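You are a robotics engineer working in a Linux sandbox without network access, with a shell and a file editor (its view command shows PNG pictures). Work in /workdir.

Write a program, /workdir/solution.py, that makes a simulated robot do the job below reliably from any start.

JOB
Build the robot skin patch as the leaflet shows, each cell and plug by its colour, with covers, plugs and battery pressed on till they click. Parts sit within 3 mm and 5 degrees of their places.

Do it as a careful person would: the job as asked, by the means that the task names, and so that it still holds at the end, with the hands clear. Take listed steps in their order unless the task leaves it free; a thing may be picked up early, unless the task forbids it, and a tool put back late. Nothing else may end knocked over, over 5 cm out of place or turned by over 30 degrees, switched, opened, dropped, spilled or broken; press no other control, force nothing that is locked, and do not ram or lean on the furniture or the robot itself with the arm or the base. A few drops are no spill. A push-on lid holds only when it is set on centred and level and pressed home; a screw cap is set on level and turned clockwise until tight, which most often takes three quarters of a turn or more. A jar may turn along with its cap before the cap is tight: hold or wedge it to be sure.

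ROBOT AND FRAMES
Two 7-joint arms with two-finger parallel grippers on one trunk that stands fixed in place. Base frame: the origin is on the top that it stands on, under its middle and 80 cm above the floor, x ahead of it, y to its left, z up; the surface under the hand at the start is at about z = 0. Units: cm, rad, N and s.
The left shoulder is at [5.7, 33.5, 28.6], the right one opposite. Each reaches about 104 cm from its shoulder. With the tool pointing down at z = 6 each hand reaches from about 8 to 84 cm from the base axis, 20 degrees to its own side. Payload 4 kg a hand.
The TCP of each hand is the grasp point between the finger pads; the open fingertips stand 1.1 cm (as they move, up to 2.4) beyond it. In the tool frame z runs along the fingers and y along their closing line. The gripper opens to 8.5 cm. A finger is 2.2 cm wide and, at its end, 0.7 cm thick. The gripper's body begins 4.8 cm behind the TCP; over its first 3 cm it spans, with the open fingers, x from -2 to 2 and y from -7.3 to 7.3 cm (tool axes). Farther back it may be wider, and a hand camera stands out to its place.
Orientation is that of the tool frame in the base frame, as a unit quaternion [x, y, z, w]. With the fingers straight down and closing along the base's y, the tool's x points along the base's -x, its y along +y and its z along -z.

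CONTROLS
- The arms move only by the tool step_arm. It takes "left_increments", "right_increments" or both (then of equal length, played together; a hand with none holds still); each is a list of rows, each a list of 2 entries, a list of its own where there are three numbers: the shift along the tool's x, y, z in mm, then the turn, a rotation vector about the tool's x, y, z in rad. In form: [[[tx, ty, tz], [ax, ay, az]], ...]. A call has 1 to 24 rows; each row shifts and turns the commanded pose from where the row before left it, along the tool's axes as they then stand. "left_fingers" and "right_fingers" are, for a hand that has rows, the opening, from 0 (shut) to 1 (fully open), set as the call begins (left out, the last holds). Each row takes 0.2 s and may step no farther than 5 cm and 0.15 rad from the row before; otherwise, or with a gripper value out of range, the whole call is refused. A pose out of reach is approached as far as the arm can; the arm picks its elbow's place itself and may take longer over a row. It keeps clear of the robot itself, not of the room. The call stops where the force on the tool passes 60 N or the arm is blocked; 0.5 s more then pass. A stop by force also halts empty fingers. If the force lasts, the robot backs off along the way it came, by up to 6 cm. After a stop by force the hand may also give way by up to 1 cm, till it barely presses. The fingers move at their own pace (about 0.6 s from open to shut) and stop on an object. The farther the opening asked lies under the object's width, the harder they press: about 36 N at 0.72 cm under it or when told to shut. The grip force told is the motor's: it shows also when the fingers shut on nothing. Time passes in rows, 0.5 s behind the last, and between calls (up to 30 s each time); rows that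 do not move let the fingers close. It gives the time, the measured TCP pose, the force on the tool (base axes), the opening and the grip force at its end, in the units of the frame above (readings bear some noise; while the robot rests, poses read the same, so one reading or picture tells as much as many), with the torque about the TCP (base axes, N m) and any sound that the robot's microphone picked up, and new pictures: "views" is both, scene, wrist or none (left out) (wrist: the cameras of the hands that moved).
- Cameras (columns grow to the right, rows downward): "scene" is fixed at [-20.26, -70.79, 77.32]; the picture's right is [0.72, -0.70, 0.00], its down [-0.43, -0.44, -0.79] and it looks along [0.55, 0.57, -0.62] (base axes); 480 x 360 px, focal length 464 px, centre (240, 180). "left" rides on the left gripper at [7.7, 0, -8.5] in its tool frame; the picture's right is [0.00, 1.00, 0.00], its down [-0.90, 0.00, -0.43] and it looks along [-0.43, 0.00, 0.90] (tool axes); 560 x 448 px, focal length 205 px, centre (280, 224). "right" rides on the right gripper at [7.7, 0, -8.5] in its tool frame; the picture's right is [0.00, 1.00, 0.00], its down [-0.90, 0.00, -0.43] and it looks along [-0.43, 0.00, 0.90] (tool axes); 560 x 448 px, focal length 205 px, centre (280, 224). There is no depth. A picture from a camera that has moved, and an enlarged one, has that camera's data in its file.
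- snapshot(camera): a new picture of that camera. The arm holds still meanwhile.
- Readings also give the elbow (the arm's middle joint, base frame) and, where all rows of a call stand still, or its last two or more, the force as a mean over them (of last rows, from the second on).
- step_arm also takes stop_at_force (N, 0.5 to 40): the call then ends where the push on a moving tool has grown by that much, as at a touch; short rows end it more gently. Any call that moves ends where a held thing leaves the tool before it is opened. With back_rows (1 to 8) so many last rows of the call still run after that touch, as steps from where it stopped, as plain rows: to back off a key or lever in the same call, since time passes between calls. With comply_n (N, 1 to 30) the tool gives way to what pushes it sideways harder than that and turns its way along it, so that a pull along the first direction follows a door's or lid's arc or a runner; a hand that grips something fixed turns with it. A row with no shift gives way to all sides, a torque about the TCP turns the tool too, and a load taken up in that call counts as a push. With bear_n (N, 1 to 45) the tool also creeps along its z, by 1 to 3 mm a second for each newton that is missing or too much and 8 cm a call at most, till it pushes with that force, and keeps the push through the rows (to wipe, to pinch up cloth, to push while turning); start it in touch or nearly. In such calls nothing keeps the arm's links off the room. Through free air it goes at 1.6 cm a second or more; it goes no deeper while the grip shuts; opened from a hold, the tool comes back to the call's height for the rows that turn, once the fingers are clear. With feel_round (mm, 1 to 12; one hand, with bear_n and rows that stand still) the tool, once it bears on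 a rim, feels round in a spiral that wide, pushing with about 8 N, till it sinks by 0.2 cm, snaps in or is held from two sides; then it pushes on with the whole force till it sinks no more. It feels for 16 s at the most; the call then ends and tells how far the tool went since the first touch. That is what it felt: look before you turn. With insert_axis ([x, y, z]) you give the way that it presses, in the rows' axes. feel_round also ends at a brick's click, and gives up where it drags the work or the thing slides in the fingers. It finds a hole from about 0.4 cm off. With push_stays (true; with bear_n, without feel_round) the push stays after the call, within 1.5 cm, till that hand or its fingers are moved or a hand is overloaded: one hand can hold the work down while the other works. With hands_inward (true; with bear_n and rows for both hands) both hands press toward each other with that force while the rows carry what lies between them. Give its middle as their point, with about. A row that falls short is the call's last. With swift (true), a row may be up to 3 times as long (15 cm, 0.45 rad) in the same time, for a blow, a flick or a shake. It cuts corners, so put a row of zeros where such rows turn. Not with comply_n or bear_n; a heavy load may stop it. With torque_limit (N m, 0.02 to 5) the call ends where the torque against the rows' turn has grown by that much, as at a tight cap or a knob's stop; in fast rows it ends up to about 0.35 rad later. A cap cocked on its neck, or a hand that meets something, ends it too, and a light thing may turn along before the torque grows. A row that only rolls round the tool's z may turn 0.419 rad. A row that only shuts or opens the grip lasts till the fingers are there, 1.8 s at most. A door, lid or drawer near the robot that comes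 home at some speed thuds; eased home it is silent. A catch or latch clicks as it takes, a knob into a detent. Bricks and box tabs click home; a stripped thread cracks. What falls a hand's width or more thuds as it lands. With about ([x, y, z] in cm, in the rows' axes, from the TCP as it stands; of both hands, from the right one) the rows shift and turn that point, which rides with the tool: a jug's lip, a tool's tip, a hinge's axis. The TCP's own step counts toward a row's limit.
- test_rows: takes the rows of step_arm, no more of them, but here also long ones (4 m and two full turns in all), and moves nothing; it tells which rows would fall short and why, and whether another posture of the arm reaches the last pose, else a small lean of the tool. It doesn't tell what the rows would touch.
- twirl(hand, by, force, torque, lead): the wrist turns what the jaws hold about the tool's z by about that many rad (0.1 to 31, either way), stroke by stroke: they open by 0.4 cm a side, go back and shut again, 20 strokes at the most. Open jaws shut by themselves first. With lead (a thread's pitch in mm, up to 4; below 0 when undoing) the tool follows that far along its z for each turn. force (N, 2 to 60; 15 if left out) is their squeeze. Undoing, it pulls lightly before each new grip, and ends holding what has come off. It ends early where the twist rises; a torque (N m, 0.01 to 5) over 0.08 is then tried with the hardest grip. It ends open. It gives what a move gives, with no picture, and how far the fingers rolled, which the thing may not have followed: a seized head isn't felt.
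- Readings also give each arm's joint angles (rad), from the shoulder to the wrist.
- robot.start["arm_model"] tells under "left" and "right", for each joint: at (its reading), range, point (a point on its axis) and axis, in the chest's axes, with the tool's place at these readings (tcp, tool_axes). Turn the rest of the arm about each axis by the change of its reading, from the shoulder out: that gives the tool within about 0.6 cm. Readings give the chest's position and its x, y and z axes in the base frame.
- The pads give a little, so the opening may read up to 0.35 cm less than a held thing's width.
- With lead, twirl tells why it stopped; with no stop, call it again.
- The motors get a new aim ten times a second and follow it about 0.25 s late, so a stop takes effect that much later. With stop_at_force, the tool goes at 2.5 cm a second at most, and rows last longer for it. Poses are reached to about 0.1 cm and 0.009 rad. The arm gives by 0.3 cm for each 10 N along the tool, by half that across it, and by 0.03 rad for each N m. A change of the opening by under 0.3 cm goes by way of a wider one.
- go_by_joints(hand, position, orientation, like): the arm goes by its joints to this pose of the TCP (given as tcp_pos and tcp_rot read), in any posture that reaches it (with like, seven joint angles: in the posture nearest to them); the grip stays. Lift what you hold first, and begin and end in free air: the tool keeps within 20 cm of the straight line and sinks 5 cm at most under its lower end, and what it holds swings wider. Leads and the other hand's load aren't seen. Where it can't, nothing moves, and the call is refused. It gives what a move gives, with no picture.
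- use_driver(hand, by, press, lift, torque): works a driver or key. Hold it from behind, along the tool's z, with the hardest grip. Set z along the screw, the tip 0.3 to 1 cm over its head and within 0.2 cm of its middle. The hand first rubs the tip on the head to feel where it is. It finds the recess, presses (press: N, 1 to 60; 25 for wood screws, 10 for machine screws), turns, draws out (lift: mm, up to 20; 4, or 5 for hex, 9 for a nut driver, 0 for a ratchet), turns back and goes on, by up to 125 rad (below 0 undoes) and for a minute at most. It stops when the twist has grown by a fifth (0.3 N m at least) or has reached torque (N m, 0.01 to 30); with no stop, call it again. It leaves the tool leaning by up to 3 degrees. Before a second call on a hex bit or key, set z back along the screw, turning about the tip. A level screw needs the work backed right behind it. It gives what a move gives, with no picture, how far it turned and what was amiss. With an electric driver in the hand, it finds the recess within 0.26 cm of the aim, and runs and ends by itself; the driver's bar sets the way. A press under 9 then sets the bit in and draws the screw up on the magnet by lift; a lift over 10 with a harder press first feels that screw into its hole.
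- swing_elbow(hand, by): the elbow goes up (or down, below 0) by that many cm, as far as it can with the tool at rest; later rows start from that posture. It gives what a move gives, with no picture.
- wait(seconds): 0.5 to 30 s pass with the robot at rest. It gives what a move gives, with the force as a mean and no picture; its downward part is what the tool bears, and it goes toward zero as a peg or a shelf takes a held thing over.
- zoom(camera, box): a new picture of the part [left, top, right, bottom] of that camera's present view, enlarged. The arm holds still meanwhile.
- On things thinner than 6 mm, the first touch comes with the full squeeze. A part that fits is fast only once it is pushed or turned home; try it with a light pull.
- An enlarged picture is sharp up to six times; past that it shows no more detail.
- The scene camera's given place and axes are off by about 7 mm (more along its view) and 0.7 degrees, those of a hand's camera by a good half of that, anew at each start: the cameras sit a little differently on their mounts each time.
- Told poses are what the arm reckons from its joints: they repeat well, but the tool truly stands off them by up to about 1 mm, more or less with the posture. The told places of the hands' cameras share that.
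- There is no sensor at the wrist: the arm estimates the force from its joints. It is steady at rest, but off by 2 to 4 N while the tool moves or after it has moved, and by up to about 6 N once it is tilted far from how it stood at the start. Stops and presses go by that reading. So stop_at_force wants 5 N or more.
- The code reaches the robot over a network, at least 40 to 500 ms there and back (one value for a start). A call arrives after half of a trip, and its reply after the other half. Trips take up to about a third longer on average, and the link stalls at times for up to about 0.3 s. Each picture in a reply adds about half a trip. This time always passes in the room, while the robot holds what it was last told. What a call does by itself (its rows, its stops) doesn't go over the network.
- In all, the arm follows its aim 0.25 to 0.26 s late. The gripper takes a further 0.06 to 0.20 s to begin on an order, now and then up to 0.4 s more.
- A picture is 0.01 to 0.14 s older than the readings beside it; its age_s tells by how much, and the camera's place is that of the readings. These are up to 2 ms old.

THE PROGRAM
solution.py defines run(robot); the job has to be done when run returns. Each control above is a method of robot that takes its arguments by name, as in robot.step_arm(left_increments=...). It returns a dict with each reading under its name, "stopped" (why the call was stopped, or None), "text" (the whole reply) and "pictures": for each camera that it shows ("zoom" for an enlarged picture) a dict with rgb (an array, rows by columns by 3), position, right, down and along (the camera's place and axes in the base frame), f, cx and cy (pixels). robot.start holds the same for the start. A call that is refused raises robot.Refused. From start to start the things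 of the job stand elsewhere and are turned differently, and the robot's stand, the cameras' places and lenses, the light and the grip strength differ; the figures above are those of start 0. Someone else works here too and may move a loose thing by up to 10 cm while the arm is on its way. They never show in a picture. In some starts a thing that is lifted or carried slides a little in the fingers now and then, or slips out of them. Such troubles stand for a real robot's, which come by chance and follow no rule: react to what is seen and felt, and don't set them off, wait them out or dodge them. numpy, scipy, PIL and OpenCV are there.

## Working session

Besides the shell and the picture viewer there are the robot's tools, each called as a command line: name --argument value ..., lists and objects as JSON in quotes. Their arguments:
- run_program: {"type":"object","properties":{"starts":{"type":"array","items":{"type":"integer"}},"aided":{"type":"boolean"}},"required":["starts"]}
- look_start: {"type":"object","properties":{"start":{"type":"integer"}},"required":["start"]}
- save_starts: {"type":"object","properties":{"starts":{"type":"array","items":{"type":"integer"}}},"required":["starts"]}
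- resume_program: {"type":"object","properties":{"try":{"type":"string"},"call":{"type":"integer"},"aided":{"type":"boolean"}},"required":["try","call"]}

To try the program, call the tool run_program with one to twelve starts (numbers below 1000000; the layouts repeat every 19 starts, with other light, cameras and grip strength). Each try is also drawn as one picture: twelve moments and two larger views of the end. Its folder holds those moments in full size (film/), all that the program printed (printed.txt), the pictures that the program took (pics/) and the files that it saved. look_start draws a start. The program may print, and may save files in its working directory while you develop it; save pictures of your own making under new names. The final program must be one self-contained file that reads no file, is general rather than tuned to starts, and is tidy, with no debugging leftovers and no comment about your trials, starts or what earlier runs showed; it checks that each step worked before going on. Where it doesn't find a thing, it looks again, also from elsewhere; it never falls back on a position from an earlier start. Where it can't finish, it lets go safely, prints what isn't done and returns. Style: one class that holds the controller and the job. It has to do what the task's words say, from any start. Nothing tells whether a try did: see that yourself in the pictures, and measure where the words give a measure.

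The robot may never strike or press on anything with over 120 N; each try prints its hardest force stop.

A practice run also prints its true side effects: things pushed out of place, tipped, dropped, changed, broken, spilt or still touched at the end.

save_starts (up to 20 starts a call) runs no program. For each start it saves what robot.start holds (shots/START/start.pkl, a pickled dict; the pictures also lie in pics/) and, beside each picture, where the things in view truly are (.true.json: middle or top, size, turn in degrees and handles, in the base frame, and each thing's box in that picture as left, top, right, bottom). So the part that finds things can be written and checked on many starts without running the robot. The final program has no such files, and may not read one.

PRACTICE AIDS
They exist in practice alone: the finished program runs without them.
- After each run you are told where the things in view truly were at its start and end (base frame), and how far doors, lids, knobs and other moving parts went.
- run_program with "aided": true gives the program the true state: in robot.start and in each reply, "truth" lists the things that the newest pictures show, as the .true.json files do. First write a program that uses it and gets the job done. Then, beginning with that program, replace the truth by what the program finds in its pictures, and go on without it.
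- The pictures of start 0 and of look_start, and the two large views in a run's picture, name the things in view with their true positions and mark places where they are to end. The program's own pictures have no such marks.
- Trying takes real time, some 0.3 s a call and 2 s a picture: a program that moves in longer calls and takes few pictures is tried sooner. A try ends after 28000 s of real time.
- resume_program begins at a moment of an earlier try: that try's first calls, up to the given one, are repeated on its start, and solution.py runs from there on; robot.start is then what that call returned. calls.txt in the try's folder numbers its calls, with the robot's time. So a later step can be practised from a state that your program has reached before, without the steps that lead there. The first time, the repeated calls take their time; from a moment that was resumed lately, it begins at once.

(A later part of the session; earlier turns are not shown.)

```bash
cd /workdir && cat src/e_plan.py
```

```text
# ---------------------------------------------------------------- the arms

SIDES = {"left": 1, "right": -1}
SHOULDERS = {hand: np.array([6.0, 33.0 * side, 28.58]) for hand, side in SIDES.items()}
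UPPER_ARM, FOREARM, WRIST = 42.08, 31.43, 30.95
FULL_OPENING, PICK_PLAY, PLACE_PLAY = 8.5, 0.9, 0.5


def fingertip(width):
    """How far the fingertips stand beyond the TCP at this opening."""
    return np.sqrt(5.75 ** 2 - (width / 2 - 0.565) ** 2) - 3.3


def hand_boxes(width):
    """The x, y and z ranges of the boxes that enclose the fingers, and of those for the rest of the hand."""
    h, t = width / 2, fingertip(width)
    finger = [((-1.1, 1.1), (h, h + 0.65), (t - 3.75, t)), ((-0.75, 0.75), (h + 0.65, h + 1.25), (t - 3.75, t - 0.7)),
              ((-1.45, 1.45), (h, h + 1.9), (t - 5.8, t - 3.75))]
    link = [((-1.45, 1.45), (h + 1.9, h + 3.3), (t - 5.8, t - 4.3)), ((-2, 2), (1, 6.3 + width / 8), (-9.3, t - 5.8))]
    body = [((-3.75, 3.75), (-3.75, 3.75), (-26, -9.8)), ((-4.8, 4.8), (-4.8, 4.8), (-36, -26)), ((-5.5, -3), (-1.6, 1.6), (-12.2, -8.2)),
            ((3.7, 10), (-1.4, 1.4), (-12.6, -8.2)), ((3, 8.1), (-4.6, 4.6), (-17.3, -13.2))]
    both = lambda boxes: boxes + [(x, (-y[1], -y[0]), z) for x, y, z in boxes]
    return both(finger), both(link) + body


def box_points(boxes, spacing):
    """Points on the faces of the boxes."""
    points = []
    for box in boxes:
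        grid = np.stack(np.meshgrid(*[np.linspace(a, b, int((b - a) / spacing) + 2) for a, b in box]), -1).reshape(-1, 3)
        points.append(grid[np.isclose(grid[:, :, None], np.array(box)).any((1, 2))])
    return np.vstack(points)


@lru_cache(maxsize=None)
def hand_points(width):
    fingers, rest = hand_boxes(width)
    return box_points(fingers, 0.4), box_points(rest, 1.3)


@lru_cache(maxsize=None)
def hand_solids(width):
    """The parts of the hand that its own camera sees."""
    fingers, rest = hand_boxes(width)
    outline = lambda x, y: np.array([[x[0], y[0]], [x[1], y[0]], [x[1], y[1]], [x[0], y[1]]])
    return [solid((outline(x, y), z[0]), (outline(x, y), z[1]), spacing=9) for x, y, z in fingers + rest[:4]]


def posture(hand, T):
    """The joint angles, with the elbow straight over the reach, that put the tool at T (which may be a stack of poses)."""
    wrist = T[..., :3, 3] - WRIST * T[..., :3, 2] - SHOULDERS[hand]
    reach = np.linalg.norm(wrist, axis=-1)
    elbow = np.arccos(np.clip((reach ** 2 - UPPER_ARM ** 2 - FOREARM ** 2) / (2 * UPPER_ARM * FOREARM), -1, 1))
    azimuth = np.arctan2(wrist[..., 1], wrist[..., 0])
    shoulder = np.arccos(wrist[..., 2] / reach) - np.arctan2(FOREARM * np.sin(elbow), UPPER_ARM + FOREARM * np.cos(elbow))
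    forearm = Rotation.from_euler("ZY", np.c_[np.ravel(azimuth), np.ravel(shoulder + elbow)]).as_matrix()
    R = forearm.reshape(T.shape[:-2] + (3, 3)).swapaxes(-1, -2) @ T[..., :3, :3] * [-1, -1, 1]
    sign = np.where(R[..., 0, 2] < 0, -1, 1)
    yaw, bend = np.arctan2(sign * R[..., 1, 2], sign * R[..., 0, 2]), sign * np.arccos(np.clip(R[..., 2, 2], -1, 1))
    roll = np.arctan2(sign * R[..., 2, 1], -sign * R[..., 2, 0])
    side = SIDES[hand]
    return np.stack([-side * azimuth, shoulder, 0 * elbow, elbow, side * yaw, bend, side * roll], -1)


def strain(hand, T):
    """How awkward the tool pose is for the arm: 0 at ease, infinite out of reach."""
    azimuth, _, _, elbow, yaw, bend, roll = np.moveaxis(posture(hand, T), -1, 0)
    twist = np.maximum(np.abs(yaw + roll), np.abs(roll))
    tilt = np.arccos(np.clip(-T[..., 2, 2], -1, 1))
    cost = (np.clip((elbow - 2.3) / 0.2, 0, None) ** 2 + np.clip(1.3 - elbow, 0, None) + (twist / 2.7) ** 4
            + np.clip(1 - bend / 0.3, 0, 1) + np.clip(np.abs(bend) - 1.5, 0, None) + 0.8 * tilt ** 2)
    wrist = T[..., :3, 3] - WRIST * T[..., :3, 2]
    room = np.minimum(np.linalg.norm(wrist[..., :2] - SHOULDERS[hand][:2] * [1, -1], axis=-1) - 19, np.linalg.norm(wrist[..., :2], axis=-1) - 14)
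    cost += np.clip(1 - room / 4, 0, None)
    reached = (room > 0) & (elbow < 2.49) & (elbow > 0.5) & (np.abs(bend) < 1.92) & (twist < 2.8) & (tilt < 1.25) & (np.abs(azimuth) < 2.3)
    return np.where(reached, cost, np.inf)


def stance(hand, xyz, slant, twist):
    """The tool at xyz, its wrist slanted out from over it, turned by twist from having the camera on the far side."""
    back = np.r_[slant, np.sqrt(1 - np.dot(slant, slant))]
    wrist = xyz + WRIST * back - SHOULDERS[hand]
    return pose(xyz) @ swing(UP, back) @ tool_down((0, 0, 0), np.arctan2(wrist[1], wrist[0]) + twist)


def parked(hand):
    return stance(hand, np.array([26.0, 54.0 * SIDES[hand], 26.0]), np.zeros(2), 0)


def route(hand, A, B):
    """Poses from A to B that keep the wrist within its turning range and far enough from the shoulder."""
    ends = []
    for T in (A, B):
        rest = inv(stance(hand, T[:3, 3], -T[:2, 2], 0)) @ T
        ends.append(np.r_[T[:3, 3], -T[:2, 2], -np.arctan2(rest[1, 0], rest[0, 0])])
    change = ends[1] - ends[0]
    count = int(np.ceil(max(np.linalg.norm(change[:3]) / 3.2, np.linalg.norm(change[3:]) / 0.11, 1)))
    poses = []
    for k in range(1, count):
        state = ends[0] + change * k / count
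        xyz, slant = state[:3], state[3:5]
        wrist = xyz + WRIST * np.r_[slant, np.sqrt(1 - slant @ slant)] - SHOULDERS[hand]
        lacking = np.sqrt(max(26.0 ** 2 - wrist[2] ** 2, 0)) - np.linalg.norm(wrist[:2])
        poses.append(stance(hand, xyz + max(lacking, 0) * unit(wrist * [1, 1, 0]), slant, state[5]))
    return [A] + poses + [B]


# ---------------------------------------------------------------- room and grasps

MAP_CORNER, MAP_SIZE, MAP_CELL = np.array([-15.0, -90.0]), np.array([900, 1800]), 0.1
MARGINS = ((0.1, 0.08), (0.3, 0.14), (0.6, 0.2), (1.2, 0.25))
POSTS = [ngon(5.0, 24) + spot for spot in ([6, 33], [6, -33], [0, 0])] + [rectangle(6, 20)]


def make_relief(slabs, parts, far, posts=True):
    """A height map of (outline, height) slabs and parts, also grown by each margin; beyond x = far lies unknown clutter."""
    slabs = list(slabs) + [(outline, 50.0) for outline in POSTS if posts]
    for part in parts:
        slabs += [(corners[:, :2], corners[:, 2].max()) for corners in (apply(part.pose, s.corners) for s in part.kind.model.solids)]
    heights = np.zeros(MAP_SIZE, np.float32)
    for outline, height in sorted(slabs, key=lambda slab: slab[1]):
        cells = np.round(((outline - MAP_CORNER) / MAP_CELL)[:, ::-1] * 16).astype(np.int32)
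        cv2.fillConvexPoly(heights, cv2.convexHull(cells), float(height), shift=4)
    disc = lambda radius: cv2.getStructuringElement(cv2.MORPH_ELLIPSE, (2 * round(radius / MAP_CELL) + 1,) * 2)
    return Record(heights=heights, far=far, grown=np.stack([cv2.dilate(heights, disc(wide)) + high for wide, high in MARGINS], -1))


def map_cells(points):
    cells = np.clip(np.round((points[..., :2] - MAP_CORNER) / MAP_CELL).astype(int), 0, MAP_SIZE - 1)
    return cells[..., 0], cells[..., 1]


def headroom(relief, points):
    """The least height of the points over the map, for each of the margins."""
    return (points[:, 2:] - relief.grown[map_cells(points)]).min(0)


def overhang(relief, points):
    """How far the points reach into the clutter behind the work, which leans away from it."""
    return max((points[:, 0] - 0.55 * points[:, 2]).max() - relief.far, 0)


def crowding(relief, T, width):
    """How near the hand at T comes to anything: 0 well clear, infinite in touch."""
    fingers, rest = hand_points(round(width, 1))
    cost = (np.inf, 2.0, 0.5, 0.1, 0.0)[(headroom(relief, apply(T, fingers)) > 0).sum()]
    if cost < np.inf:
        rest = apply(T, rest)
        cost += (np.inf, np.inf, np.inf, 0.5, 0.0)[(headroom(relief, rest) > 0).sum()] + (overhang(relief, rest) / 2) ** 2
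    return cost


def way_out(T):
    """The most upward direction along which a part can slide between the pads of the tool at T."""
    return unit(UP - T[2, 1] * T[:3, 1])


def grip_table(kind):
    """Ways to hold a part, as tool poses in its frame by grip and by turn of the part, with each grip's width and weakness."""
    rows = []
    for rank, hold in enumerate(kind.holds):
        (length, height), tip = hold.size, fingertip(hold.width)
        xs, zs = np.meshgrid(np.linspace(-length / 2, length / 2, 1 + int(length / 0.1)), np.linspace(-height / 2, height / 2, 18))
        face = np.c_[xs.ravel(), 0 * xs.ravel(), zs.ravel()]
        scale = height * (length / 1.8 if length else 1) / len(face)
        alongs = (0, -1.5, 1.5, -3, 3) if length > 8 else (0,)
        flips = (0,) if kind.order > 1 and hold.frame[2, 2] > 0.5 else (0, np.pi)
        for pitch, depth, side, along in product(hold.pitches, np.arange(-0.6, 0.75, 0.1), (0, -0.35, 0.35, -0.7, 0.7), alongs):
            G = tool_down([along, 0, 0], 0, pitch) @ pose([side, 0, depth - tip])
            x, _, z = apply(inv(G), face).T
            weights = np.clip(np.minimum(1.1 - np.abs(x), tip - z) / 0.4, 0, 1)
            if weights.sum() * scale > 0.22:
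                off_middle = abs(np.average(face[:, 0], weights=weights)) / max(length / 4, 1) + 0.3 * abs(side)
                weakness = 0.5 / min(weights.sum() * scale, 1.1) + off_middle + 0.05 * depth + 3 * rank
                rows += [(hold.frame @ spin(flip) @ G, hold.width, weakness) for flip in flips]
    grips, widths, weakness = map(np.array, zip(*rows))
    turns = np.array([spin(2 * np.pi * k / kind.order) for k in range(kind.order)])
    return Record(grips=turns @ grips[:, None], widths=widths, weakness=weakness)


def plan_move(kind, table, start, goals, dues, relief, ready, failed):
    """The easiest way for a hand, if possible the ready one, to take a part at start and hold it at one of the goals; or None.
    Each goal costs its due besides."""
    def effort(hand, T, rows):
        tools, width = T @ table.grips[rows], table.widths[rows, None]
        lowest = tools[..., 2, 3] + fingertip(width) * tools[..., 2, 2] - 1.1 * np.abs(tools[..., 2, 0]) - width / 2 * np.abs(tools[..., 2, 1])
        usable = (lowest > apply(T, kind.corners)[:, 2].min() + 0.1) & (tools[..., 2, 2] < -0.3)
        costs = np.full(usable.shape, np.inf)
        costs[usable] = strain(hand, tools[usable]) if usable.any() else 0
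        return costs

    def cheapest(costs, tool_at, width, limit):
        choice = None
        for index in np.argsort(costs):
            if costs[index] >= limit:
                break
            cost = costs[index] + crowding(relief, tool_at(index), width)
            if cost < limit:
                limit, choice = cost, index
        return choice, limit

    best, least = None, 16.0
    for hand in sorted(SIDES, key=lambda hand: hand != ready):
        picking = effort(hand, start, slice(None)) + 1.5 * (hand != ready)
        for T in (inv(start) @ T for other, T in failed if other == hand):
            near = np.linalg.norm(table.grips[..., :3, 3] - T[:3, 3], axis=-1) < 2
            picking += 3 * near * ((table.grips[..., :3, :3] * T[:3, :3]).sum((-1, -2)) > 2.85)
        rows = np.flatnonzero(picking.min(1) < least)
        placing = np.hstack([effort(hand, goal, rows) + due for goal, due in zip(goals, dues)])
        bounds = table.weakness[rows] + picking[rows].min(1) + placing.min(1)
        for k in np.argsort(bounds):
            if bounds[k] >= least:
                break
            grips, width, weakness = table.grips[rows[k]], table.widths[rows[k]], table.weakness[rows[k]]
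            pick_at, place_at = lambda i: start @ grips[i], lambda i: goals[i // kind.order] @ grips[i % kind.order]
            first, spent = cheapest(weakness + picking[rows[k]], pick_at, width + PICK_PLAY, least - placing[k].min())
            if first is None:
                continue
            second, spent = cheapest(spent + placing[k], place_at, width + PLACE_PLAY, least)
            if second is not None:
                least = spent
                best = Record(hand=hand, pick=pick_at(first), place=place_at(second), goal=goals[second // kind.order], width=width, cost=spent)
    return best


def aligned(load, goal, near):
    """The tool pose closest to near that has the held part at goal, or at a turn of it that looks the same."""
    kind, T = load.kind, inv(goal) @ near @ load.pose
    T = swing(T[:3, 2], UP) @ T
    angle, step = np.arctan2(T[1, 0], T[0, 0]), 2 * np.pi / kind.order
    return goal @ spin(angle if kind.order > 6 else step * round(angle / step)) @ inv(load.pose)


def best_aligned(hand, load, goal, near, relief):
    """As aligned, but another of the turns where the arm or the fingers have no room; None if none has."""
    kind, first = load.kind, aligned(load, goal, near)
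    options = [goal @ spin(2 * np.pi * k / kind.order) @ inv(goal) @ first for k in range(kind.order)]
    costs = [strain(hand, T) + crowding(relief, shifted(T, 0.35 * UP), load.width + 0.2) + 3 * (k > 0) for k, T in enumerate(options)]
    return options[np.argmin(costs)] if min(costs) < 20 else None


def viewpoints(hand, point, distance, relief):
    """Two tool poses, side by side, from which the hand's camera sees the point."""
    outward = unit((point - SHOULDERS[hand])[:2])
    pairs = [[stance(hand, point, slant * outward, twist) @ pose([-ahead, side, -distance]) for side in (-0.4 * distance, 0.4 * distance)]
             for ahead, slant, twist in product((2, 6), (0, 0.3, 0.55), (0, 0.8, -0.8, 1.6, -1.6))]
    return min(pairs, key=lambda pair: sum(strain(hand, T) + 3 * crowding(relief, T, FULL_OPENING) for T in pair))


def free_spots(kind, relief, around):
    """Up to three spots on the mats near the given place with room for the part and, where it can be had, for the fingers."""
    reach, spots = np.linalg.norm(kind.corners - kind.middle, axis=1).max(), []
    tight, wide = (np.vstack([ngon(r, 30) for r in np.arange(0, radius, 0.4)]) for radius in (reach + 0.8, reach + 3))
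    rise = lambda spot, disc: relief.heights[map_cells(spot + disc)] - MAT
    grid = [spot for spot in map(np.array, product(np.arange(18, 42, 1.5), np.arange(-57, 58, 1.5))) if np.abs(rise(spot, tight)).max() < 0.01]
    for spot in sorted(grid, key=lambda spot: np.linalg.norm(spot - around) + 25 * (rise(spot, wide).max() > 0.01)):
        if len(spots) < 3 and all(np.linalg.norm(spot - other[:2]) > 7 for other in spots):
            spots.append(np.r_[spot, MAT])
    return spots
```

```bash
cd /workdir && cat src/f_ctrl.py
```

```text
# ---------------------------------------------------------------- the robot

WIDE_VIEW = [105, 0, 455, 280]
STILL = [[0, 0, 0], [0, 0, 0]]
HOVER, GRAZE, TOUCH, TRIES = 5.0, 0.4, 7, 12


class SkinPatchBuilder:
    """Drives the two arms, one at a time, and builds the skin patch."""

    def __init__(self, robot):
        self.robot = robot
        self.now = robot.start
        self.hand = None        # the working hand; the other stands aside
        self.aim = None         # its commanded pose
        self.load = None        # the part that it holds, posed in the tool's frame
        self.mounts = {hand: inv(self.tool(hand)) @ camera_pose(robot.start["pictures"][hand]) for hand in SIDES}
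        self.whites = {}
        self.carriers = {}      # the carrier's pose as each hand sees it
        self.carrier_lost = False
        self.steps = []
        self.loose = []
        self.mats = []
        self.clicks = 0         # catches heard to take, less those heard to let go
        self.grip_tables = {}
        self.failed = []        # hand and tool pose of each pick that went wrong

    # ------------------------------------------------------------ controller

    def call(self, control, **arguments):
        reply = getattr(self.robot, control)(**arguments)
        for line in reply["text"].splitlines():
            if line.startswith("heard"):
                self.clicks += line.count("snap") - line.count("pop")
        if "left_tcp_pos" in reply:
            self.now = reply
        return reply

    def tool(self, hand=None):
        hand = hand or self.hand
        return pose(self.now[hand + "_tcp_pos"], Rotation.from_quat(self.now[hand + "_tcp_rot"]).as_rotvec())

    def width(self):
        return self.now[self.hand + "_grip_width"]

    def holds(self):
        return self.load is not None and abs(self.width() - self.load.width) < 0.35

    def step(self, rows, **options):
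        return self.call("step_arm", **{self.hand + "_increments": rows}, **options)

    def set_fingers(self, width):
        self.step([STILL], **{self.hand + "_fingers": min(width / FULL_OPENING, 1.0)})

    def follow(self, poses, stride=4.0, **options):
        """Moves the tool through the poses and tells whether it got there."""
        path = [self.aim]
        for B in poses:
            A, (distance, angle) = path[-1], gap(path[-1], B)
            count = int(np.ceil(max(distance / stride, angle / 0.145) - 1e-3))
            path += [between(A, B, (k + 1) / count) for k in range(count)]
        for first in range(0, len(path) - 1, 23):
            leg = path[first:first + 24]
            steps = [inv(A) @ B for A, B in zip(leg, leg[1:])]
            reply = self.step([[(10 * s[:3, 3]).tolist(), turn_of(s).tolist()] for s in steps] + [STILL], **options)
            distance, angle = gap(self.tool(), leg[-1])
            self.aim = between(leg[-1], self.tool(), 1.0 if reply["stopped"] or distance > 0.16 or angle > 0.02 else 0.25)
            if reply["stopped"] or distance > 1.0 or angle > 0.06:
                return False
        return True

    def rearrange(self, T):
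        """Goes to T by the joints, into the posture with the elbow up."""
        try:
            self.call("go_by_joints", hand=self.hand, position=T[:3, 3].tolist(), like=posture(self.hand, T).tolist(),
                      orientation=Rotation.from_matrix(T[:3, :3]).as_quat().tolist())
        except self.robot.Refused:
            return False
        self.aim = self.tool()
        return gap(self.aim, T)[0] < 1.0

    def travel(self, goal):
        """Goes up as far as the way asks, across and down to goal. Tells whether it got there, with its load if it has one."""
        relief = self.relief(posts=False)
        points = np.vstack([*hand_points(round(self.width(), 1))] + ([apply(self.load.pose, self.load.kind.corners)] if self.load else []))
        poses = route(self.hand, self.aim, goal)
        needs = np.array([T[2, 3] + max(4.3 - P[:, 2].min(), 0.8 - headroom(relief, P)[-1]) for T, P in ((T, apply(T, points)) for T in poses)])
        raised = lambda T, z: shifted(T, UP * max(z - T[2, 3], 0))
        poses = [raised(T, (needs - 1.5 * np.clip(np.abs(np.arange(len(needs)) - k) - 1, 0, None)).max()) for k, T in enumerate(poses)]
        poses[1:-1] = [shifted(T, [-overhang(relief, apply(T, points)), 0, 0]) for T in poses[1:-1]]
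        arrived = self.follow(poses + [goal])
        if self.load and not self.holds():
            return False
        elbow_out = abs(self.now[self.hand + "_joint angles"][2]) > 0.9
        if not arrived or (elbow_out and not self.load):
            high = max(needs.max() + 6, 14)
            self.follow([raised(self.aim, high)])
            arrived = (self.rearrange(raised(goal, high)) or arrived) and self.follow([goal])
        return arrived and (self.holds() or not self.load)

    def take_turn(self, hand):
        """Parks the working hand and makes this one work."""
        if hand != self.hand:
            if self.hand:
                self.travel(parked(self.hand))
            self.hand, self.aim = hand, self.tool(hand) if hand else None

    def unfold(self):
        for hand, side in SIDES.items():
            self.hand, self.aim = hand, self.tool(hand)
            self.follow([pose([34, 40 * side, 34], turn_of(self.aim))])
            self.rearrange(parked(hand))

    def picture(self, target=None, span=None):
        """An enlarged picture from the hand's camera: of span cm around the target, or else of all that the hand leaves free."""
        box, mount = WIDE_VIEW, self.mounts[self.hand]
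        if target is not None:
            camera = self.robot.start["pictures"][self.hand]
            full = np.array(camera["rgb"].shape[1::-1])
            q = apply(inv(self.tool() @ mount), target)
            size = full * np.clip(span * camera["f"] / q[2] / full[1], 1 / 6, 0.7)
            corner = np.clip([camera["cx"], camera["cy"]] + camera["f"] * q[:2] / q[2] - size / 2, 0, full - size)
            box = [*corner.tolist(), *(corner + size).tolist()]
        picture = self.call("zoom", camera=self.hand, box=box)["pictures"]["zoom"]
        white = self.whites.setdefault(self.hand, white_of(picture["rgb"]))
        return make_view(picture, self.tool() @ mount, [(self.tool(), hand_solids(round(self.width(), 1)))], white)

    def press(self, force, rows=(STILL,) * 6, **options):
        """Presses straight down, starting in touch or nearly."""
        self.step(list(rows), bear_n=force, insert_axis=(-self.tool()[2, :3]).tolist(), **options)

    def draw_back(self):
        """Draws the tool up. After a press the commanded pose lies too low, so the first row is a long one."""
        T = self.tool()
        self.step([[(rise * way_out(T) @ T[:3, :3]).tolist(), [0, 0, 0]] for rise in (13, 10, 10)] + [STILL])
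        self.aim = self.tool()

    def let_go(self, play):
        """Opens the fingers by this much past the load and draws them out."""
        self.set_fingers(self.load.width + play)
        self.load = None
        self.draw_back()
```

```bash
cd /workdir && cat src/g_job.py
```

```text
    # ------------------------------------------------------------ what stands where

    def slots(self):
        return [slot for step in self.steps for slot in step]

    def open_step(self):
        """The first step of the leaflet that isn't done; empty when all are."""
        return next((step for step in self.steps if not all(slot.filled for slot in step)), [])

    def carrier(self):
        return self.carriers.get(self.hand, next(iter(self.carriers.values()), None))

    def placed(self, without=None):
        return [Record(kind=s.kind, pose=self.carrier() @ s.pose) for s in self.slots() if s.filled and s is not without]

    def assembly(self, without=None):
        """The model of the carrier with the parts that are on it."""
        models = [CARRIER] + [moved_shape(s.kind.model, s.pose) for s in self.slots() if s.filled and s is not without]
        return Record(walls=[s for model in models for s in model.solids], edges=np.vstack([model.edges for model in models]))

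    def relief(self, without=None, posts=True, loose=True):
        slabs = [(outline, MAT) for outline in self.mats]
        if self.carriers:
            slabs += [(apply(self.carrier(), at_height(outline, 0))[:, :2], height) for outline, height in [(PLATE, DECK), *zip(POCKETS, repeat(WALLS))]]
        far = max([outline[:, 0].max() + 1.5 for outline, _ in slabs] + [middle_of(part)[0] + 2.5 for part in self.loose], default=40.0)
        return make_relief(slabs, self.placed(without) + [part for part in self.loose if loose and part is not without], far, posts)

    def take_in(self, views, focus=None):
        """Replaces what was known of the loose parts that are at the focus or in clear view with what the views show."""
        bare, step = self.relief(posts=False, loose=False), self.open_step()
        in_view = lambda part: ((focus is not None and distance_to(part, focus) < 2)
                                or len(witnesses(views, middle_of(part), part.kind.radius + 0.7, 0)) > 1)
        expected, self.loose = list(filter(in_view, self.loose)), [part for part in self.loose if not in_view(part)]
        discs = list(product(CELL_COLOURS, SEATS)) + list(product(("yellow", "orange"), (HUB_POCKET, BATTERY_POCKET)))
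        marks = [(colour, self.carrier() @ pose([*spot, 0]), [rod(1.1, 0, 0.01)]) for colour, spot in discs]
        ground = lambda points: np.minimum(bare.heights[map_cells(points)], 3.3)
        niches = [Record(kind=kind, pose=shifted(self.carrier() @ slot.pose, UP * slot.filled * slot.kind.height))
                  for kind in KINDS if len(step) > 1 and any(slot.kind is kind for slot in step) for slot in step]
        self.loose += find_parts(views, self.loose + self.placed(), expected, [slot.kind for slot in step], niches, marks, ground)

    def overview(self, x, y):
        self.travel(tool_down([x, y, 24], 0))
        if self.width() < FULL_OPENING - 0.5:
            self.set_fingers(FULL_OPENING)
        return self.picture()

    def find_carrier(self, hand):
        """Looks for the carrier from one place after another, and by it finds how the hand's camera sits."""
        self.take_turn(hand)
        known = [self.carrier()[:2, 3]] if self.carriers else []
        for x, y in known + [(28, 0), (28, -12), (28, 12), (38, 0), (24, -22), (24, 22)]:
            model, views = self.assembly(), []
            carrier = sight_carrier(self.overview(x, y), model)
            if carrier is None:
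                continue
            for twist in (2.0, 0.0, -2.0):
                self.travel(stance(hand, carrier[:3, 3] + 16 * UP, np.zeros(2), twist))
                views.append(self.picture())
            sightings = [sight_carrier(view, model, [carrier]) for view in views]
            if all(T is not None and gap(T, carrier)[1] < 0.15 for T in sightings):
                correction, self.carriers[hand] = calibrate(views, sightings)
                self.mounts[hand] = self.mounts[hand] @ correction
                self.steps = self.steps or leaflet_steps(seat_colours(views, carrier))
                return True
        return False

    def survey(self, hand, x, first):
        """Takes pictures along the hand's side of the table and notes the mats and parts."""
        self.take_turn(hand)
        views = [self.overview(x, y * SIDES[hand]) for y in first + 14 * np.arange(5)]
        own = lambda outline: outline[:, 1].mean() * SIDES[hand] > 0
        self.mats = [outline for outline in self.mats if not own(outline)] + list(filter(own, find_mats(views)))
        self.take_in(views)

    def lacking(self, slots):
        """Whether fewer loose parts are known than these slots still need."""
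        needed = [slot.kind for slot in slots if not slot.filled]
        return any(sum(part.kind is kind for part in self.loose) < sum(other is kind for other in needed) for kind in needed)

    def search(self, slots):
        """Surveys the table from other places till the parts for these slots are found."""
        for x, first in ((28, -4), (22, 7), (35, 3)):
            for hand in sorted(SIDES, key=lambda hand: hand != self.hand):
                if self.lacking(slots):
                    self.survey(hand, x, first)

    def views_of(self, point, distance, span):
        """Two pictures of span cm around the point, taken with the nearer hand."""
        self.take_turn(self.hand if abs(point[1]) < 12 else "left" if point[1] > 0 else "right")
        views = []
        for T in viewpoints(self.hand, point, distance, self.relief()):
            self.travel(T)
            views.append(self.picture(point, span))
        return views

    def look_around(self, point):
        self.take_in(self.views_of(np.array([*point[:2], 1.5]), 20, 34), point)

    def trouble(self, part):
        """How often a part in this place could not be picked."""
        return sum(distance_to(part, T[:3, 3]) < 3 for _, T in self.failed)

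    def choose(self, slot):
        """A loose part for the slot, measured from close by; None where it isn't there any more."""
        self.search([slot])
        choices = lambda: [part for part in self.loose if part.kind is slot.kind]
        if not choices():
            return None
        spot = middle_of(min(choices(), key=lambda part: (self.trouble(part), part.score < 0.42, distance_to(part, self.carrier()[:3, 3]))))
        self.take_in(self.views_of(spot, 9, 2 * slot.kind.radius + 11), spot)
        part = min(choices(), key=lambda part: distance_to(part, spot), default=None)
        if part is None or distance_to(part, spot) > 2.5:
            self.look_around(spot)
            return None
        return part

    def measure_slot(self, view, slot, blockers):
        """The slot's pose as the picture shows it; None where the carrier isn't in its place."""
        level = leeway([0.3, 0.3, 0.04], [0.002, 0.002, 0.01])
        carrier, score = fit([view], self.assembly(slot), self.carrier(), 0.35, level, blockers + bodies(self.loose))
        if score < 0.25:
            return None
        if slot.kind in PLUGS.values():
            pocket = pose([*HUB_POCKET, 0])
            plugs = bodies([part for part in self.placed(slot) if part.kind is not HUB])
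            carrier = fit([view], HUB.model, carrier @ pocket, 0.2, level, blockers + plugs)[0] @ inv(pocket)
        return carrier @ slot.pose

    def looks_seated(self, view, slot):
        """Whether the picture shows the part level and at home in the slot."""
        model = slot.kind.model
        goal = self.measure_slot(view, slot, [(self.carrier() @ slot.pose, model.solids)])
        if goal is None:
            return False
        T, score = fit([view], model, goal, 0.4, leeway(0.2, 0.04), bodies(self.placed(slot)))
        return score > 0.25 and gap(T, goal)[0] < 0.3 and T[2, 2] > np.cos(0.1)

    def slot_picture(self, slot):
        return self.picture((self.carrier() @ slot.pose)[:3, 3], 20)

    # ------------------------------------------------------------ moving one part

    def plan(self, kind, start, goals, relief, dues=repeat(0)):
        if kind.name not in self.grip_tables:
            self.grip_tables[kind.name] = grip_table(kind)
        return plan_move(kind, self.grip_tables[kind.name], start, goals, dues, relief, self.hand, self.failed) if goals else None

    def next_move(self, part, goal):
        """The move that takes the part to goal; failing that, one that sets it down more upright, or else handier for such a move.
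        In the last resort the fingertips may graze what is beside the part."""
        kind, relief = part.kind, self.relief(without=part)
        spots = free_spots(kind, relief, np.array([30.0, np.clip(middle_of(part)[1], -30, 30)]))
        stopovers = lambda level, spot: [set_on(kind, turn, spot) for turn in rests(kind, level)]

        def advance(T):
            move = self.plan(kind, T, [goal], relief)
            for spot in spots if level_of(T) < (0 if kind in PLUGS.values() else 1) else ():
                move = move or self.plan(kind, T, stopovers(level_of(T) + 1, spot), relief)
            return move

        move = advance(part.pose)
        for spot in spots:
            if move is None:
                onward = [(T, later.cost / 2) for T in stopovers(level_of(part.pose), spot) if (later := advance(T))]
                for room in (relief, Record(far=relief.far, grown=relief.grown - GRAZE)) if onward else ():
                    move = move or self.plan(kind, part.pose, [T for T, _ in onward], room, [due for _, due in onward])
        return move

    def pick(self, part, move):
        """Takes the part and lifts it a little, or else ends open and clear of it."""
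        kind, held = part.kind, inv(move.pick) @ part.pose
        self.take_turn(move.hand)
        self.set_fingers(move.width + PICK_PLAY)
        if self.travel(shifted(move.pick, 4.5 * way_out(move.pick))):
            view = self.picture(middle_of(part), 2 * kind.radius + 5)
            others = bodies([other for other in self.loose + self.placed() if other is not part])
            T, score = fit([view], kind.model, part.pose, 0.5, leeway([0.3, 0.3, 0.05], [0.01, 0.01, 0.03]), others)
            if score < 0.5 * part.score:
                self.follow([shifted(move.pick, 7 * way_out(move.pick))])
                self.look_around(middle_of(part))
                return False
            grip = T @ inv(held)
            self.follow([shifted(grip, 4.0 * way_out(grip))])
            self.load = Record(kind=kind, pose=held, width=move.width)
            if self.follow([grip], stride=0.5, stop_at_force=TOUCH) or gap(self.tool(), grip)[0] < GRAZE:
                self.set_fingers(0)
            if self.holds() and self.follow([shifted(self.aim, 2.0 * way_out(grip))], stride=1.0) and self.holds():
                self.loose = [other for other in self.loose if other is not part]
                return True
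            self.let_go(PICK_PLAY + 0.3)
        self.failed.append((move.hand, move.pick))
        return False

    def measure_grip(self):
        """Finds where the load now sits between the fingers."""
        kind, held = self.load.kind, self.load.pose
        view = self.picture(apply(self.tool() @ held, kind.middle), 2 * kind.radius + 4.5)
        tool = self.tool()
        between_pads = leeway([0.6, 0.1, 0.6], [0.03, 0.3, 0.03], tool)
        T, score = fit([view], kind.model, tool @ held, 0.4, between_pads)
        if score < 0.47:
            pivot = pose(apply(held, kind.middle))
            slid = [tool @ pose([x, 0, z]) @ pivot @ lean(angle) @ inv(pivot) @ held
                    for x, z, angle in product((-0.6, 0, 0.6), (0, 0.7), (-0.5, -0.25, 0, 0.25, 0.5))]
            T, score = max([(T, score)] + [fit([view], kind.model, S, 0.5, between_pads) for S in slid], key=lambda f: f[1])
        self.load.pose = inv(tool) @ T

    def carry(self, goal, near):
        """Brings the load over goal. Gives the tool pose, much like near, that has it at goal; None if that can't be had."""
        for _ in range(3):
            near = best_aligned(self.hand, self.load, goal, near, self.relief())
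            if near is None or not self.travel(shifted(near, HOVER * UP)):
                return None
            self.measure_grip()
            if np.all(np.array(gap(aligned(self.load, goal, near), near)) < [0.25, 0.06]):
                break
        return near

    def seat(self, home):
        """Lowers the load to home and presses it in. Tells whether it clicked or went down far enough to be let go."""
        clicks, kind = self.clicks, self.load.kind
        height = lambda: self.tool()[2, 3] - home[2, 3]
        self.follow([shifted(home, 0.1 * UP)], stride=0.25, stop_at_force=TOUCH)
        for force, options in ((14 if kind.clicks else 10, {}), (19, {}), (14, {"feel_round": 3})):
            if not self.holds():
                return False
            self.press(force, **options)
            if self.clicks > clicks:
                return height() < 0.6
            if not kind.clicks and height() < 0.2:
                return True
        return kind.clicks and height() < 0.35

    def insert(self, slot, home):
        """Puts the load into the slot and tells whether it is in."""
        kind = slot.kind
        for _ in range(3):
            home = self.carry(self.carrier() @ slot.pose, home)
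            if home is None:
                break
            goal = self.measure_slot(self.slot_picture(slot), slot, [(self.tool() @ self.load.pose, kind.model.solids)])
            if goal is None:
                self.carrier_lost = True
                break
            home = aligned(self.load, goal, home)
            self.follow([shifted(home, HOVER * UP), shifted(home, (kind.entry + 0.8) * UP)], stride=0.5, stop_at_force=2 * TOUCH)
            if not self.holds():
                break
            self.measure_grip()
            home = aligned(self.load, goal, home)
            self.follow([shifted(home, (kind.entry + 0.4) * UP)], stride=0.5)
            if self.seat(home):
                return True
            if not self.holds():
                break
            self.draw_back()
        return False

    def set_down(self, goals, near):
        """Puts the load down at the first of these poses that the hand can serve, or else as it hangs."""
        kind = self.load.kind
        for goal in goals:
            if self.holds() and (home := self.carry(goal, near)) is not None:
                self.follow([shifted(aligned(self.load, goal, home), 3 * UP)])
                break
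        else:
            if goals and self.holds():
                way = apply(goals[0], kind.middle) - apply(self.tool() @ self.load.pose, kind.middle)
                self.travel(shifted(self.tool(), way * [1, 1, 0]))
        if self.holds():
            corners = apply(self.tool() @ self.load.pose, kind.corners)
            fall = (corners[:, 2] - self.relief().heights[map_cells(corners)]).min()
            self.follow([shifted(self.aim, -(fall + 0.4) * UP)], stride=0.3, stop_at_force=5)
        part, slipped = Record(kind=kind, pose=self.tool() @ self.load.pose, score=0.5), not self.holds()
        self.let_go(PICK_PLAY)
        if slipped:
            self.look_around(middle_of(part))
        else:
            self.loose.append(part)

    def put_aside(self, around):
        """Puts the load down on free ground near the given spot; if it has slipped out, looks where it fell."""
        kind, T = self.load.kind, self.tool() @ self.load.pose
        turns = sorted(rests(kind, level_of(T)), key=lambda turn: gap(turn, T)[1])
        self.set_down([set_on(kind, turn, spot) for spot in free_spots(kind, self.relief(), around) for turn in turns], self.tool())

    def touch(self, top, relief):
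        """Lays the shut fingers on this point from above. Tells whether they got there."""
        options = [(hand, stance(hand, top + UP * (fingertip(0) + 0.7), np.zeros(2), twist)) for hand in SIDES for twist in np.arange(-8, 9) * 0.25]
        hand, T = min(options, key=lambda o: 2 * (o[0] != self.hand) + strain(*o) + min(crowding(relief, shifted(o[1], -0.6 * UP), 0), 5))
        self.take_turn(hand)
        self.set_fingers(0)
        if not self.travel(shifted(T, 2 * UP)):
            return False
        self.follow([shifted(T, -1.0 * UP)], stride=0.25, stop_at_force=TOUCH)
        return True

    def press_home(self, slot):
        """Presses on a placed part with the shut fingers. Tells whether it clicked."""
        clicks = self.clicks
        if self.touch(apply(self.carrier() @ slot.pose, slot.kind.height * UP), self.relief(slot)):
            self.press(20)
            self.draw_back()
        return self.clicks > clicks

    def nudge(self, part):
        """Draws a part that the fingers can't get round toward lower ground, with the fingertips on top of it."""
        relief, body, middle = self.relief(without=part), part.kind.body, middle_of(part)
        rises = part.pose[2, :3] @ body.normals.T
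        top = middle + UP * ((body.offsets - body.normals @ part.kind.middle)[rises > 0.1] / rises[rises > 0.1]).min()
        outline = apply(part.pose, part.kind.corners)
        climb = lambda way: np.mean([relief.heights[map_cells(outline + far * way)] for far in (1, 2, 3)])
        ways = sorted(at_height(ngon(1, 12), 0), key=climb)
        if self.touch(top, relief):
            stroke = [(3 * ways[self.trouble(part) % 4] @ self.tool()[:3, :3]).tolist(), [0, 0, 0]]
            self.press(TOUCH, [stroke] * 9)
            self.draw_back()
        self.look_around(middle)

    def check_seated(self, slot):
        """Looks at the slot from just above; where its part isn't at home, the slot counts as empty again."""
        self.follow([shifted(self.aim, 4 * UP)])
        if not self.looks_seated(self.slot_picture(slot), slot):
            self.give_up(slot)

    def give_up(self, slot):
        """Counts the slot as empty again and looks where its part is."""
        slot.filled = False
        self.loose.append(Record(kind=slot.kind, pose=self.carrier() @ slot.pose, score=0.5))
        self.look_around(middle_of(self.loose[-1]))

    def fill(self, slot):
        """One go at finding a part for the slot, bringing it there and checking it."""
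        part = self.choose(slot)
        if part is None:
            return
        goal = self.carrier() @ slot.pose
        move = self.next_move(part, goal)
        if move is None:
            self.nudge(part)
            self.failed.append((None, part.pose))
            return
        if not self.pick(part, move):
            return
        clicks = self.clicks
        if move.goal is not goal:
            self.set_down([move.goal], move.place)
        elif not self.insert(slot, move.place):
            kept = self.holds()
            self.put_aside(middle_of(part)[:2])
            if kept:
                self.look_around(goal[:3, 3])
        else:
            self.let_go(PLACE_PLAY)
            slot.filled = True
            if not slot.kind.clicks:
                self.check_seated(slot)
            elif self.clicks <= clicks and not self.press_home(slot):
                self.give_up(slot)

    # ------------------------------------------------------------ the job

    def check_catches(self):
        """Where a catch was heard to let go, presses on the placed parts till it has taken again."""
        caught = lambda: [slot for slot in self.slots() if slot.filled and slot.kind.clicks]
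        for slot in caught():
            if self.clicks < len(caught()) and not self.press_home(slot):
                self.check_seated(slot)
        self.clicks = len(caught())

    def in_the_way(self, kind):
        """Whether a loose part of this kind lies on the carrier."""
        return any(part.kind is kind and np.all(np.abs(apply(inv(self.carrier()), middle_of(part))[:2]) < PLATE.max(0)) for part in self.loose)

    def review(self, step):
        """Looks the finished step's parts over once more, unless their clicks have told that they hold."""
        if not step[0].kind.clicks:
            views = self.views_of(np.mean([(self.carrier() @ slot.pose)[:3, 3] for slot in step], 0), 14, 24)
            for slot in step:
                if not any(self.looks_seated(view, slot) for view in views):
                    self.give_up(slot)

    def build(self):
        self.unfold()
        for hand in ("right", "left"):
            if not self.find_carrier(hand):
                return
            self.survey(hand, 28, 0)
        self.search(self.slots())
        while step := self.open_step():
            slot = min((slot for slot in step if not slot.filled), key=lambda slot: (not self.in_the_way(slot.kind), slot.tries // 3))
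            if slot.tries >= TRIES:
                return
            slot.tries += 1
            complete = not self.lacking(step)
            self.fill(slot)
            if self.carrier_lost:
                if not all(self.find_carrier(hand) for hand in SIDES):
                    return
                self.carrier_lost = False
                self.look_around(self.carrier()[:3, 3])
            if complete:
                self.search(step)
            self.check_catches()
            if all(slot.filled for slot in step):
                self.review(step)

    def finish(self):
        if self.load:
            self.put_aside(self.tool()[:2, 3])
        self.take_turn(None)
        undone = [slot.kind.name for slot in self.slots() if not slot.filled] if self.steps else ["everything (no carrier found)"]
        print("Not done: " + ", ".join(undone) if undone else "The skin patch is built.")


def run(robot):
    builder = SkinPatchBuilder(robot)
    try:
        builder.build()
    except robot.Refused as refusal:
        print("Stopped by a refused call:", refusal)
    builder.finish()
```

```bash
cd /workdir && cat ed.py lg.sh ev.sh src/z_dev.py src/chaos.py mk.sh; ls -d */ | head -50; ls runs 2>/dev/null | tail -30
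```

```text
def sub(path, old, new, count=1):
    path='/workdir/src/'+path+'.py'; s=open(path).read(); assert s.count(old)>=1, (path, old); open(path,'w').write(s.replace(old,new,count))
def span(path, start, end, new):
    """replace from the line that starts with start up to (not including) the one that starts with end"""
    path='/workdir/src/'+path+'.py'; s=open(path).read(); a=s.index(start); b=s.index(end,a+1) if end else len(s)
    open(path,'w').write(s[:a]+new+s[b:])
#!/bin/bash
# lg.sh RUN FROMCALL [lines] [width]
awk -v n=$2 '/^== /{c=substr($NF,2)+0; if(c>=n)p=1} p' runs/$1/log.txt | grep -v "^    c.* [lr] t\|fit " | awk '/zoom #/{z=$3; next} {print z, $0}' | grep -v "TRAVEL\|CARRY\|SET_DOWN\|plan \|SURVEYED\|File\|~\|\^" | cut -c1-${4:-190} | head -${3:-20}
#!/bin/bash
# events of a run
for d in /workdir/runs/$1*; do echo "#### $(basename $d): $(tail -1 $d/calls.txt) | $(grep ^END $d/log.txt | tail -1)"; awk '/^== /{h=$0} /CHAOS|CRASH|FAILED|NOT |DETOUR|NUDG|PRESS|LOOKED|SET_|pop|NONE|GAVE|NO CARR|HEARD|thud|STOP|^SURV.*(-4|7|3)\)/{if(h){print h; h=""} print}' $d/log.txt | cut -c1-${2:-170}; done


# ======== development logging
import pickle, time, traceback
_f=open('log.txt','w'); _B=SkinPatchBuilder; _ctx=['']; _pics=[]; _T0=time.time()
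def _r(x,n=2): return np.round(np.asarray(x,float),n).tolist()
def _p(T): return f"{_r(T[:3,3])} tilt {np.degrees(np.arccos(np.clip(abs(T[2,2]),0,1))):.1f} yaw {np.degrees(np.arctan2(T[1,0],T[0,0])):.1f}"
def _say(*a): print(*a,file=_f); _f.flush()
_n=[0]
def _wrap(name,fn):
    o=getattr(_B,name)
    def w(s,*a,**k): return fn(o,s,*a,**k)
    setattr(_B,name,w)
def _call(o,s,control,**a):
    if time.time()-_T0>4500: raise RuntimeError('dev time cap')
    r=o(s,control,**a); _n[0]+=1
    heard=[l for l in r['text'].splitlines() if l.startswith('heard')]
    if control=='zoom':
        _pics.append(dict(n=_n[0],ctx=_ctx[-1],hand=s.hand,pic=r['pictures']['zoom'],width=s.width(),tool=s.tool(),mount=s.mounts[s.hand],white=s.whites.get(s.hand)))
        _say(f"    c{_n[0]} zoom #{len(_pics)-1} {'R' if 'left_tcp_pos' in r else ''} {'HEARD '+str(heard) if heard else ''}"); return r
    h=s.hand
    ex={k.replace('stop_at_force','sf').replace(h+'_',''):round(v,2) for k,v in a.items() if k in('bear_n','stop_at_force','feel_round',h+'_fingers')}
    why=(r['stopped'] or '').replace('the force on the tool changed by as much as was asked','touch').split(';')[0][:110]
    _say(f"    c{_n[0]} {h[0]} t{r['t']} {'J' if control!='step_arm' else len(a[h+'_increments'])} {r[h+'_tcp_pos']} F{r[h+'_contact_force']} w{r[h+'_grip_width']} {ex or ''} {('stop ' if 'touch' in why else 'STOP ')+why if why else ''} {heard or ''}")
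    return r
_wrap('call',_call)
def _gen(name,show,pre=None):
    def fn(o,s,*a,**k):
        _ctx.append(name)
        if pre: _say(pre(s,*a))
        r=o(s,*a,**k); _ctx.pop()
        t=show(s,r,*a)
        if t: _say(t)
        return r
    _wrap(name,fn)
_fit=fit
def fit(views,model,T,*a,**k):
    r=_fit(views,model,T,*a,**k)
    if _ctx[-1] in('pick','measure_grip','measure_slot','looks_seated','find_carrier'):
        fs=_pics[-1].setdefault('fits',[])
        if len(fs)<3 or _ctx[-1]!='measure_grip' or r[1]>max(f[1] for f in fs):
            _say(f"  fit {_ctx[-1]} s{r[1]:.2f} d{_r(r[0][:3,3]-T[:3,3])} r{_r(np.degrees(turn_of(r[0]@inv(T))),1)}")
        fs.append((r[0],r[1],next((k.name for k in KINDS if k.model is model),'assembly')))
    return r
_gen('fill',lambda s,r,slot:f"END {slot.kind.name} {slot.filled} try {slot.tries} cpu {time.process_time():.0f} real {time.time()-_T0:.0f}",lambda s,slot:f"== {slot.kind.name} {_r(slot.pose[:2,3],1)} c{_n[0]}")
def _take(o,s,views,focus=None):
    old=list(s.loose); _ctx.append('take_in'); o(s,views,focus); _ctx.pop()
    new=[p for p in s.loose if not any(p is q for q in old)]
    _pics[-1]['found']=[(p.kind.name,p.pose,p.score) for p in new]
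    _pics[-1]['state']=dict(n=len(views),focus=focus,carrier=s.carrier(),mats=s.mats,slots=[(q.kind.name,q.pose,q.filled) for q in s.slots()],loose=[(p.kind.name,p.pose,p.score) for p in s.loose],old=[(p.kind.name,p.pose,p.score) for p in old])
    _say('  seen '+'; '.join(f"{p.kind.name} {_r(middle_of(p),1)} t{np.degrees(np.arccos(p.pose[2,2])):.0f} s{p.score:.2f}" for p in new))
_wrap('take_in',_take)
_gen('find_carrier',lambda s,r,h:f"CARRIER {h} {r} {_p(s.carriers[h]) if r else ''} mount {_r(s.mounts[h][:3,3])}")
_gen('next_move',lambda s,r,part,goal:('  plan ' if r and r.goal is goal else '  DETOUR ')+(f"{r.hand} {r.cost:.1f} w{r.width} pick {_p(r.pick)} place {_p(r.place)} level {level_of(part.pose)}>{level_of(r.goal)}" if r else 'NONE'))
_gen('pick',lambda s,r,*a:None if r else '  PICK FAILED')
_gen('measure_grip',lambda s,r,*a:None); _gen('measure_slot',lambda s,r,*a:'  NO CARRIER' if r is None else None)
_gen('looks_seated',lambda s,r,*a:None if r else '  NOT SEATED')
_gen('seat',lambda s,r,home:f"  seat {'ok' if r else 'FAILED'} togo {_r(s.tool()[:3,3]-home[:3,3])} clicks {s.clicks}")
_gen('travel',lambda s,r,g:None if r else f'  TRAVEL FAILED {_p(g)} {_r(s.now[s.hand+"_joint angles"],1)}')
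_gen('carry',lambda s,r,*a:'  CARRY NONE' if r is None else None)
_gen('press_home',lambda s,r,*a:f'  PRESS_HOME {r}'); _gen('set_down',lambda s,r,*a:'  SET_DOWN'); _gen('give_up',lambda s,r,slot:f'  GAVE UP {slot.kind.name}')
_gen('nudge',lambda s,r,*a:'  NUDGED'); _gen('look_around',lambda s,r,p:f'  LOOKED AROUND {_r(p,1)}'); _gen('survey',lambda s,r,*a:f'SURVEYED {a}')
_run=run
def run(robot):
    try: _run(robot)
    except Exception as e: print('CRASH',repr(e)[:150]); _say('CRASH',traceback.format_exc())
    for p in _pics: p['pic']={**p['pic'],'rgb':cv2.imencode('.png',p['pic']['rgb'])[1]}
    pickle.dump(_pics,open('pics.pkl','wb'))

_rng=[None]; _P=0.16
def _chaos(o,s,poses,stride=4.0,**k):
    if _rng[0] is None: _rng[0]=np.random.default_rng(int(s.robot.start['pictures']['scene']['rgb'].sum()))
    rng=_rng[0]
    if not(s.load and stride==4.0 and not k and len(poses)>6 and _ctx[-1]=='travel' and s.holds() and 'set_down' not in _ctx and rng.random()<_P*(1.8 if s.load.kind.order!=6 else 1)): return o(s,poses,stride,**k)
    n=int(rng.integers(2,len(poses)))
    if not o(s,poses[:n]): return False
    tilt=0 if rng.random()<.55 or s.load.kind is HUB else rng.uniform(.4,1.1)*rng.choice([-1,1]); A=s.aim
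    if tilt:
        pts=np.vstack([*hand_points(round(s.width(),1)),apply(s.load.pose,s.load.kind.corners)]); relief=s.relief(posts=False)
        if not np.isfinite(strain(s.hand,A@lean(tilt))): tilt=-tilt
        if not np.isfinite(strain(s.hand,A@lean(tilt))): tilt=0
        Ts=[A@lean(tilt*j/8) for j in range(1,9)]
        o(s,[shifted(T,UP*max(0,1.2-headroom(relief,apply(T,pts))[-1])) for T in Ts])
    T=s.tool()@s.load.pose; _say(f"  CHAOS {s.load.kind.name} at {_r(apply(T,s.load.kind.middle),1)} tilt {np.degrees(np.arccos(T[2,2])):.0f} oncarrier {_r(apply(inv(s.carrier()),T[:3,3])[:2],1)}")
    s.set_fingers(s.load.width+1.5); o(s,[shifted(s.aim,3*UP),shifted(A,3*UP)]); s.set_fingers(0)
    return False
_wrap('follow',_chaos)
#!/bin/bash
cd /workdir; cat src/{a_geom,b_view,c_parts,d_find,e_plan,f_ctrl,g_job}.py > solution.py
[ "$1" = final ] || cat src/z_dev.py >> solution.py
[ "$1" = chaos ] && cat src/chaos.py >> solution.py
python -c "import ast;ast.parse(open('solution.py').read())"; wc -l solution.py
pics/
runs/
shots/
src/
src_013/
src_015/
src_016/
start0/
tmp/
015_start25
015_start26
015_start27
015_start29
015_start30
015_start9
016_start31
016_start32
016_start33
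016_start34
016_start35
016_start36
016_start37
016_start38
016_start39
016_start40
016_start41
016_start42
017_start43
017_start44
017_start45
017_start46
017_start47
017_start48
017_start49
017_start50
017_start51
017_start52
017_start53
017_start54
```

```bash
cd /workdir && cp -r src src_017 && grep -n "== black plug" runs/017_start50/log.txt | head -5; awk '/== black plug/{p++} p==1' runs/017_start50/log.txt | cut -c1-200 | head -90
```

```text
1131:== black plug [9.2, 6.0] c776
1162:== black plug [9.2, 6.0] c796
1176:== black plug [9.2, 6.0] c805
1259:== black plug [9.2, 6.0] c861
1273:== black plug [9.2, 6.0] c870
== black plug [9.2, 6.0] c776
    c777 l t1342.3 4 [31.7, 18.67, 10.93] F[-0.6, 1.9, -1.8] w2.55   
    c778 zoom #244  
    c779 l t1343.8 4 [27.47, 12.87, 10.9] F[1.5, 2.0, -1.6] w2.55   
    c780 zoom #245  
  seen black plug [28.9, 16.2, 1.8] t0 s0.68; yellow plug [32.8, 20.8, 1.5] t90 s0.62; holder [24.0, 24.5, 1.0] t0 s0.42
  plan left 0.6 w1.7 pick [29.18, 16.01, 3.81] tilt 8.9 yaw -33.4 place [37.03, -9.14, 5.94] tilt 9.0 yaw -61.0 level 1>1
    c781 l t1346.9 1 [27.49, 12.9, 10.9] F[0.6, 2.4, -1.4] w2.55 {'fingers': np.float64(0.31)}  
    c782 l t1348.4 4 [29.2, 16.04, 8.31] F[-1.7, -0.2, -0.3] w2.55   
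    c783 zoom #246  
  fit pick s0.69 d[0.01, -0.02, 0.0] r[-0.1, -0.1, -0.1]
    c784 l t1349.5 2 [29.18, 15.99, 7.83] F[0.1, -0.9, -1.1] w2.55   
    c785 l t1352.0 10 [29.18, 16.02, 3.79] F[0.9, 0.1, -0.9] w2.55 {'sf': 7}  
    c786 l t1353.2 1 [29.18, 16.01, 3.8] F[1.0, 0.6, 0.2] w1.68 {'fingers': 0.0}  
    c787 l t1354.4 3 [29.22, 15.99, 5.83] F[0.0, -1.0, -3.1] w1.68   
    c788 l t1357.3 11 [37.0, -9.15, 10.92] F[0.2, 1.0, -3.3] w1.68   
    c789 zoom #247  
  fit measure_grip s0.66 d[0.06, -0.14, 0.24] r[0.8, 0.3, 0.0]
    c790 l t1358.6 2 [36.97, -9.03, 10.7] F[-0.1, 1.4, -2.5] w0.67   
  TRAVEL FAILED [36.95, -8.96, 10.7] tilt 8.2 yaw -61.0 [0.7, 0.9, -0.5, 1.3, 0.4, 1.2, -0.1]
  CARRY NONE
    c791 l t1359.6 1 [36.97, -9.03, 10.69] F[-0.1, 1.9, -2.3] w2.6 {'fingers': np.float64(0.31)}  
    c792 l t1361.0 4 [36.94, -9.0, 13.97] F[-1.0, -0.7, -3.1] w2.6   
    c793 l t1362.8 5 [42.09, -2.56, 21.53] F[1.1, -0.5, -4.0] w2.6   
    c794 zoom #248  
    c795 l t1364.8 6 [29.24, -12.11, 21.52] F[2.1, 1.7, -2.1] w2.6   
    c796 zoom #249  
  seen 
  LOOKED AROUND [36.9, -8.9, 8.9]
  SET_DOWN
END black plug False try 1 cpu 270 real 2036
```

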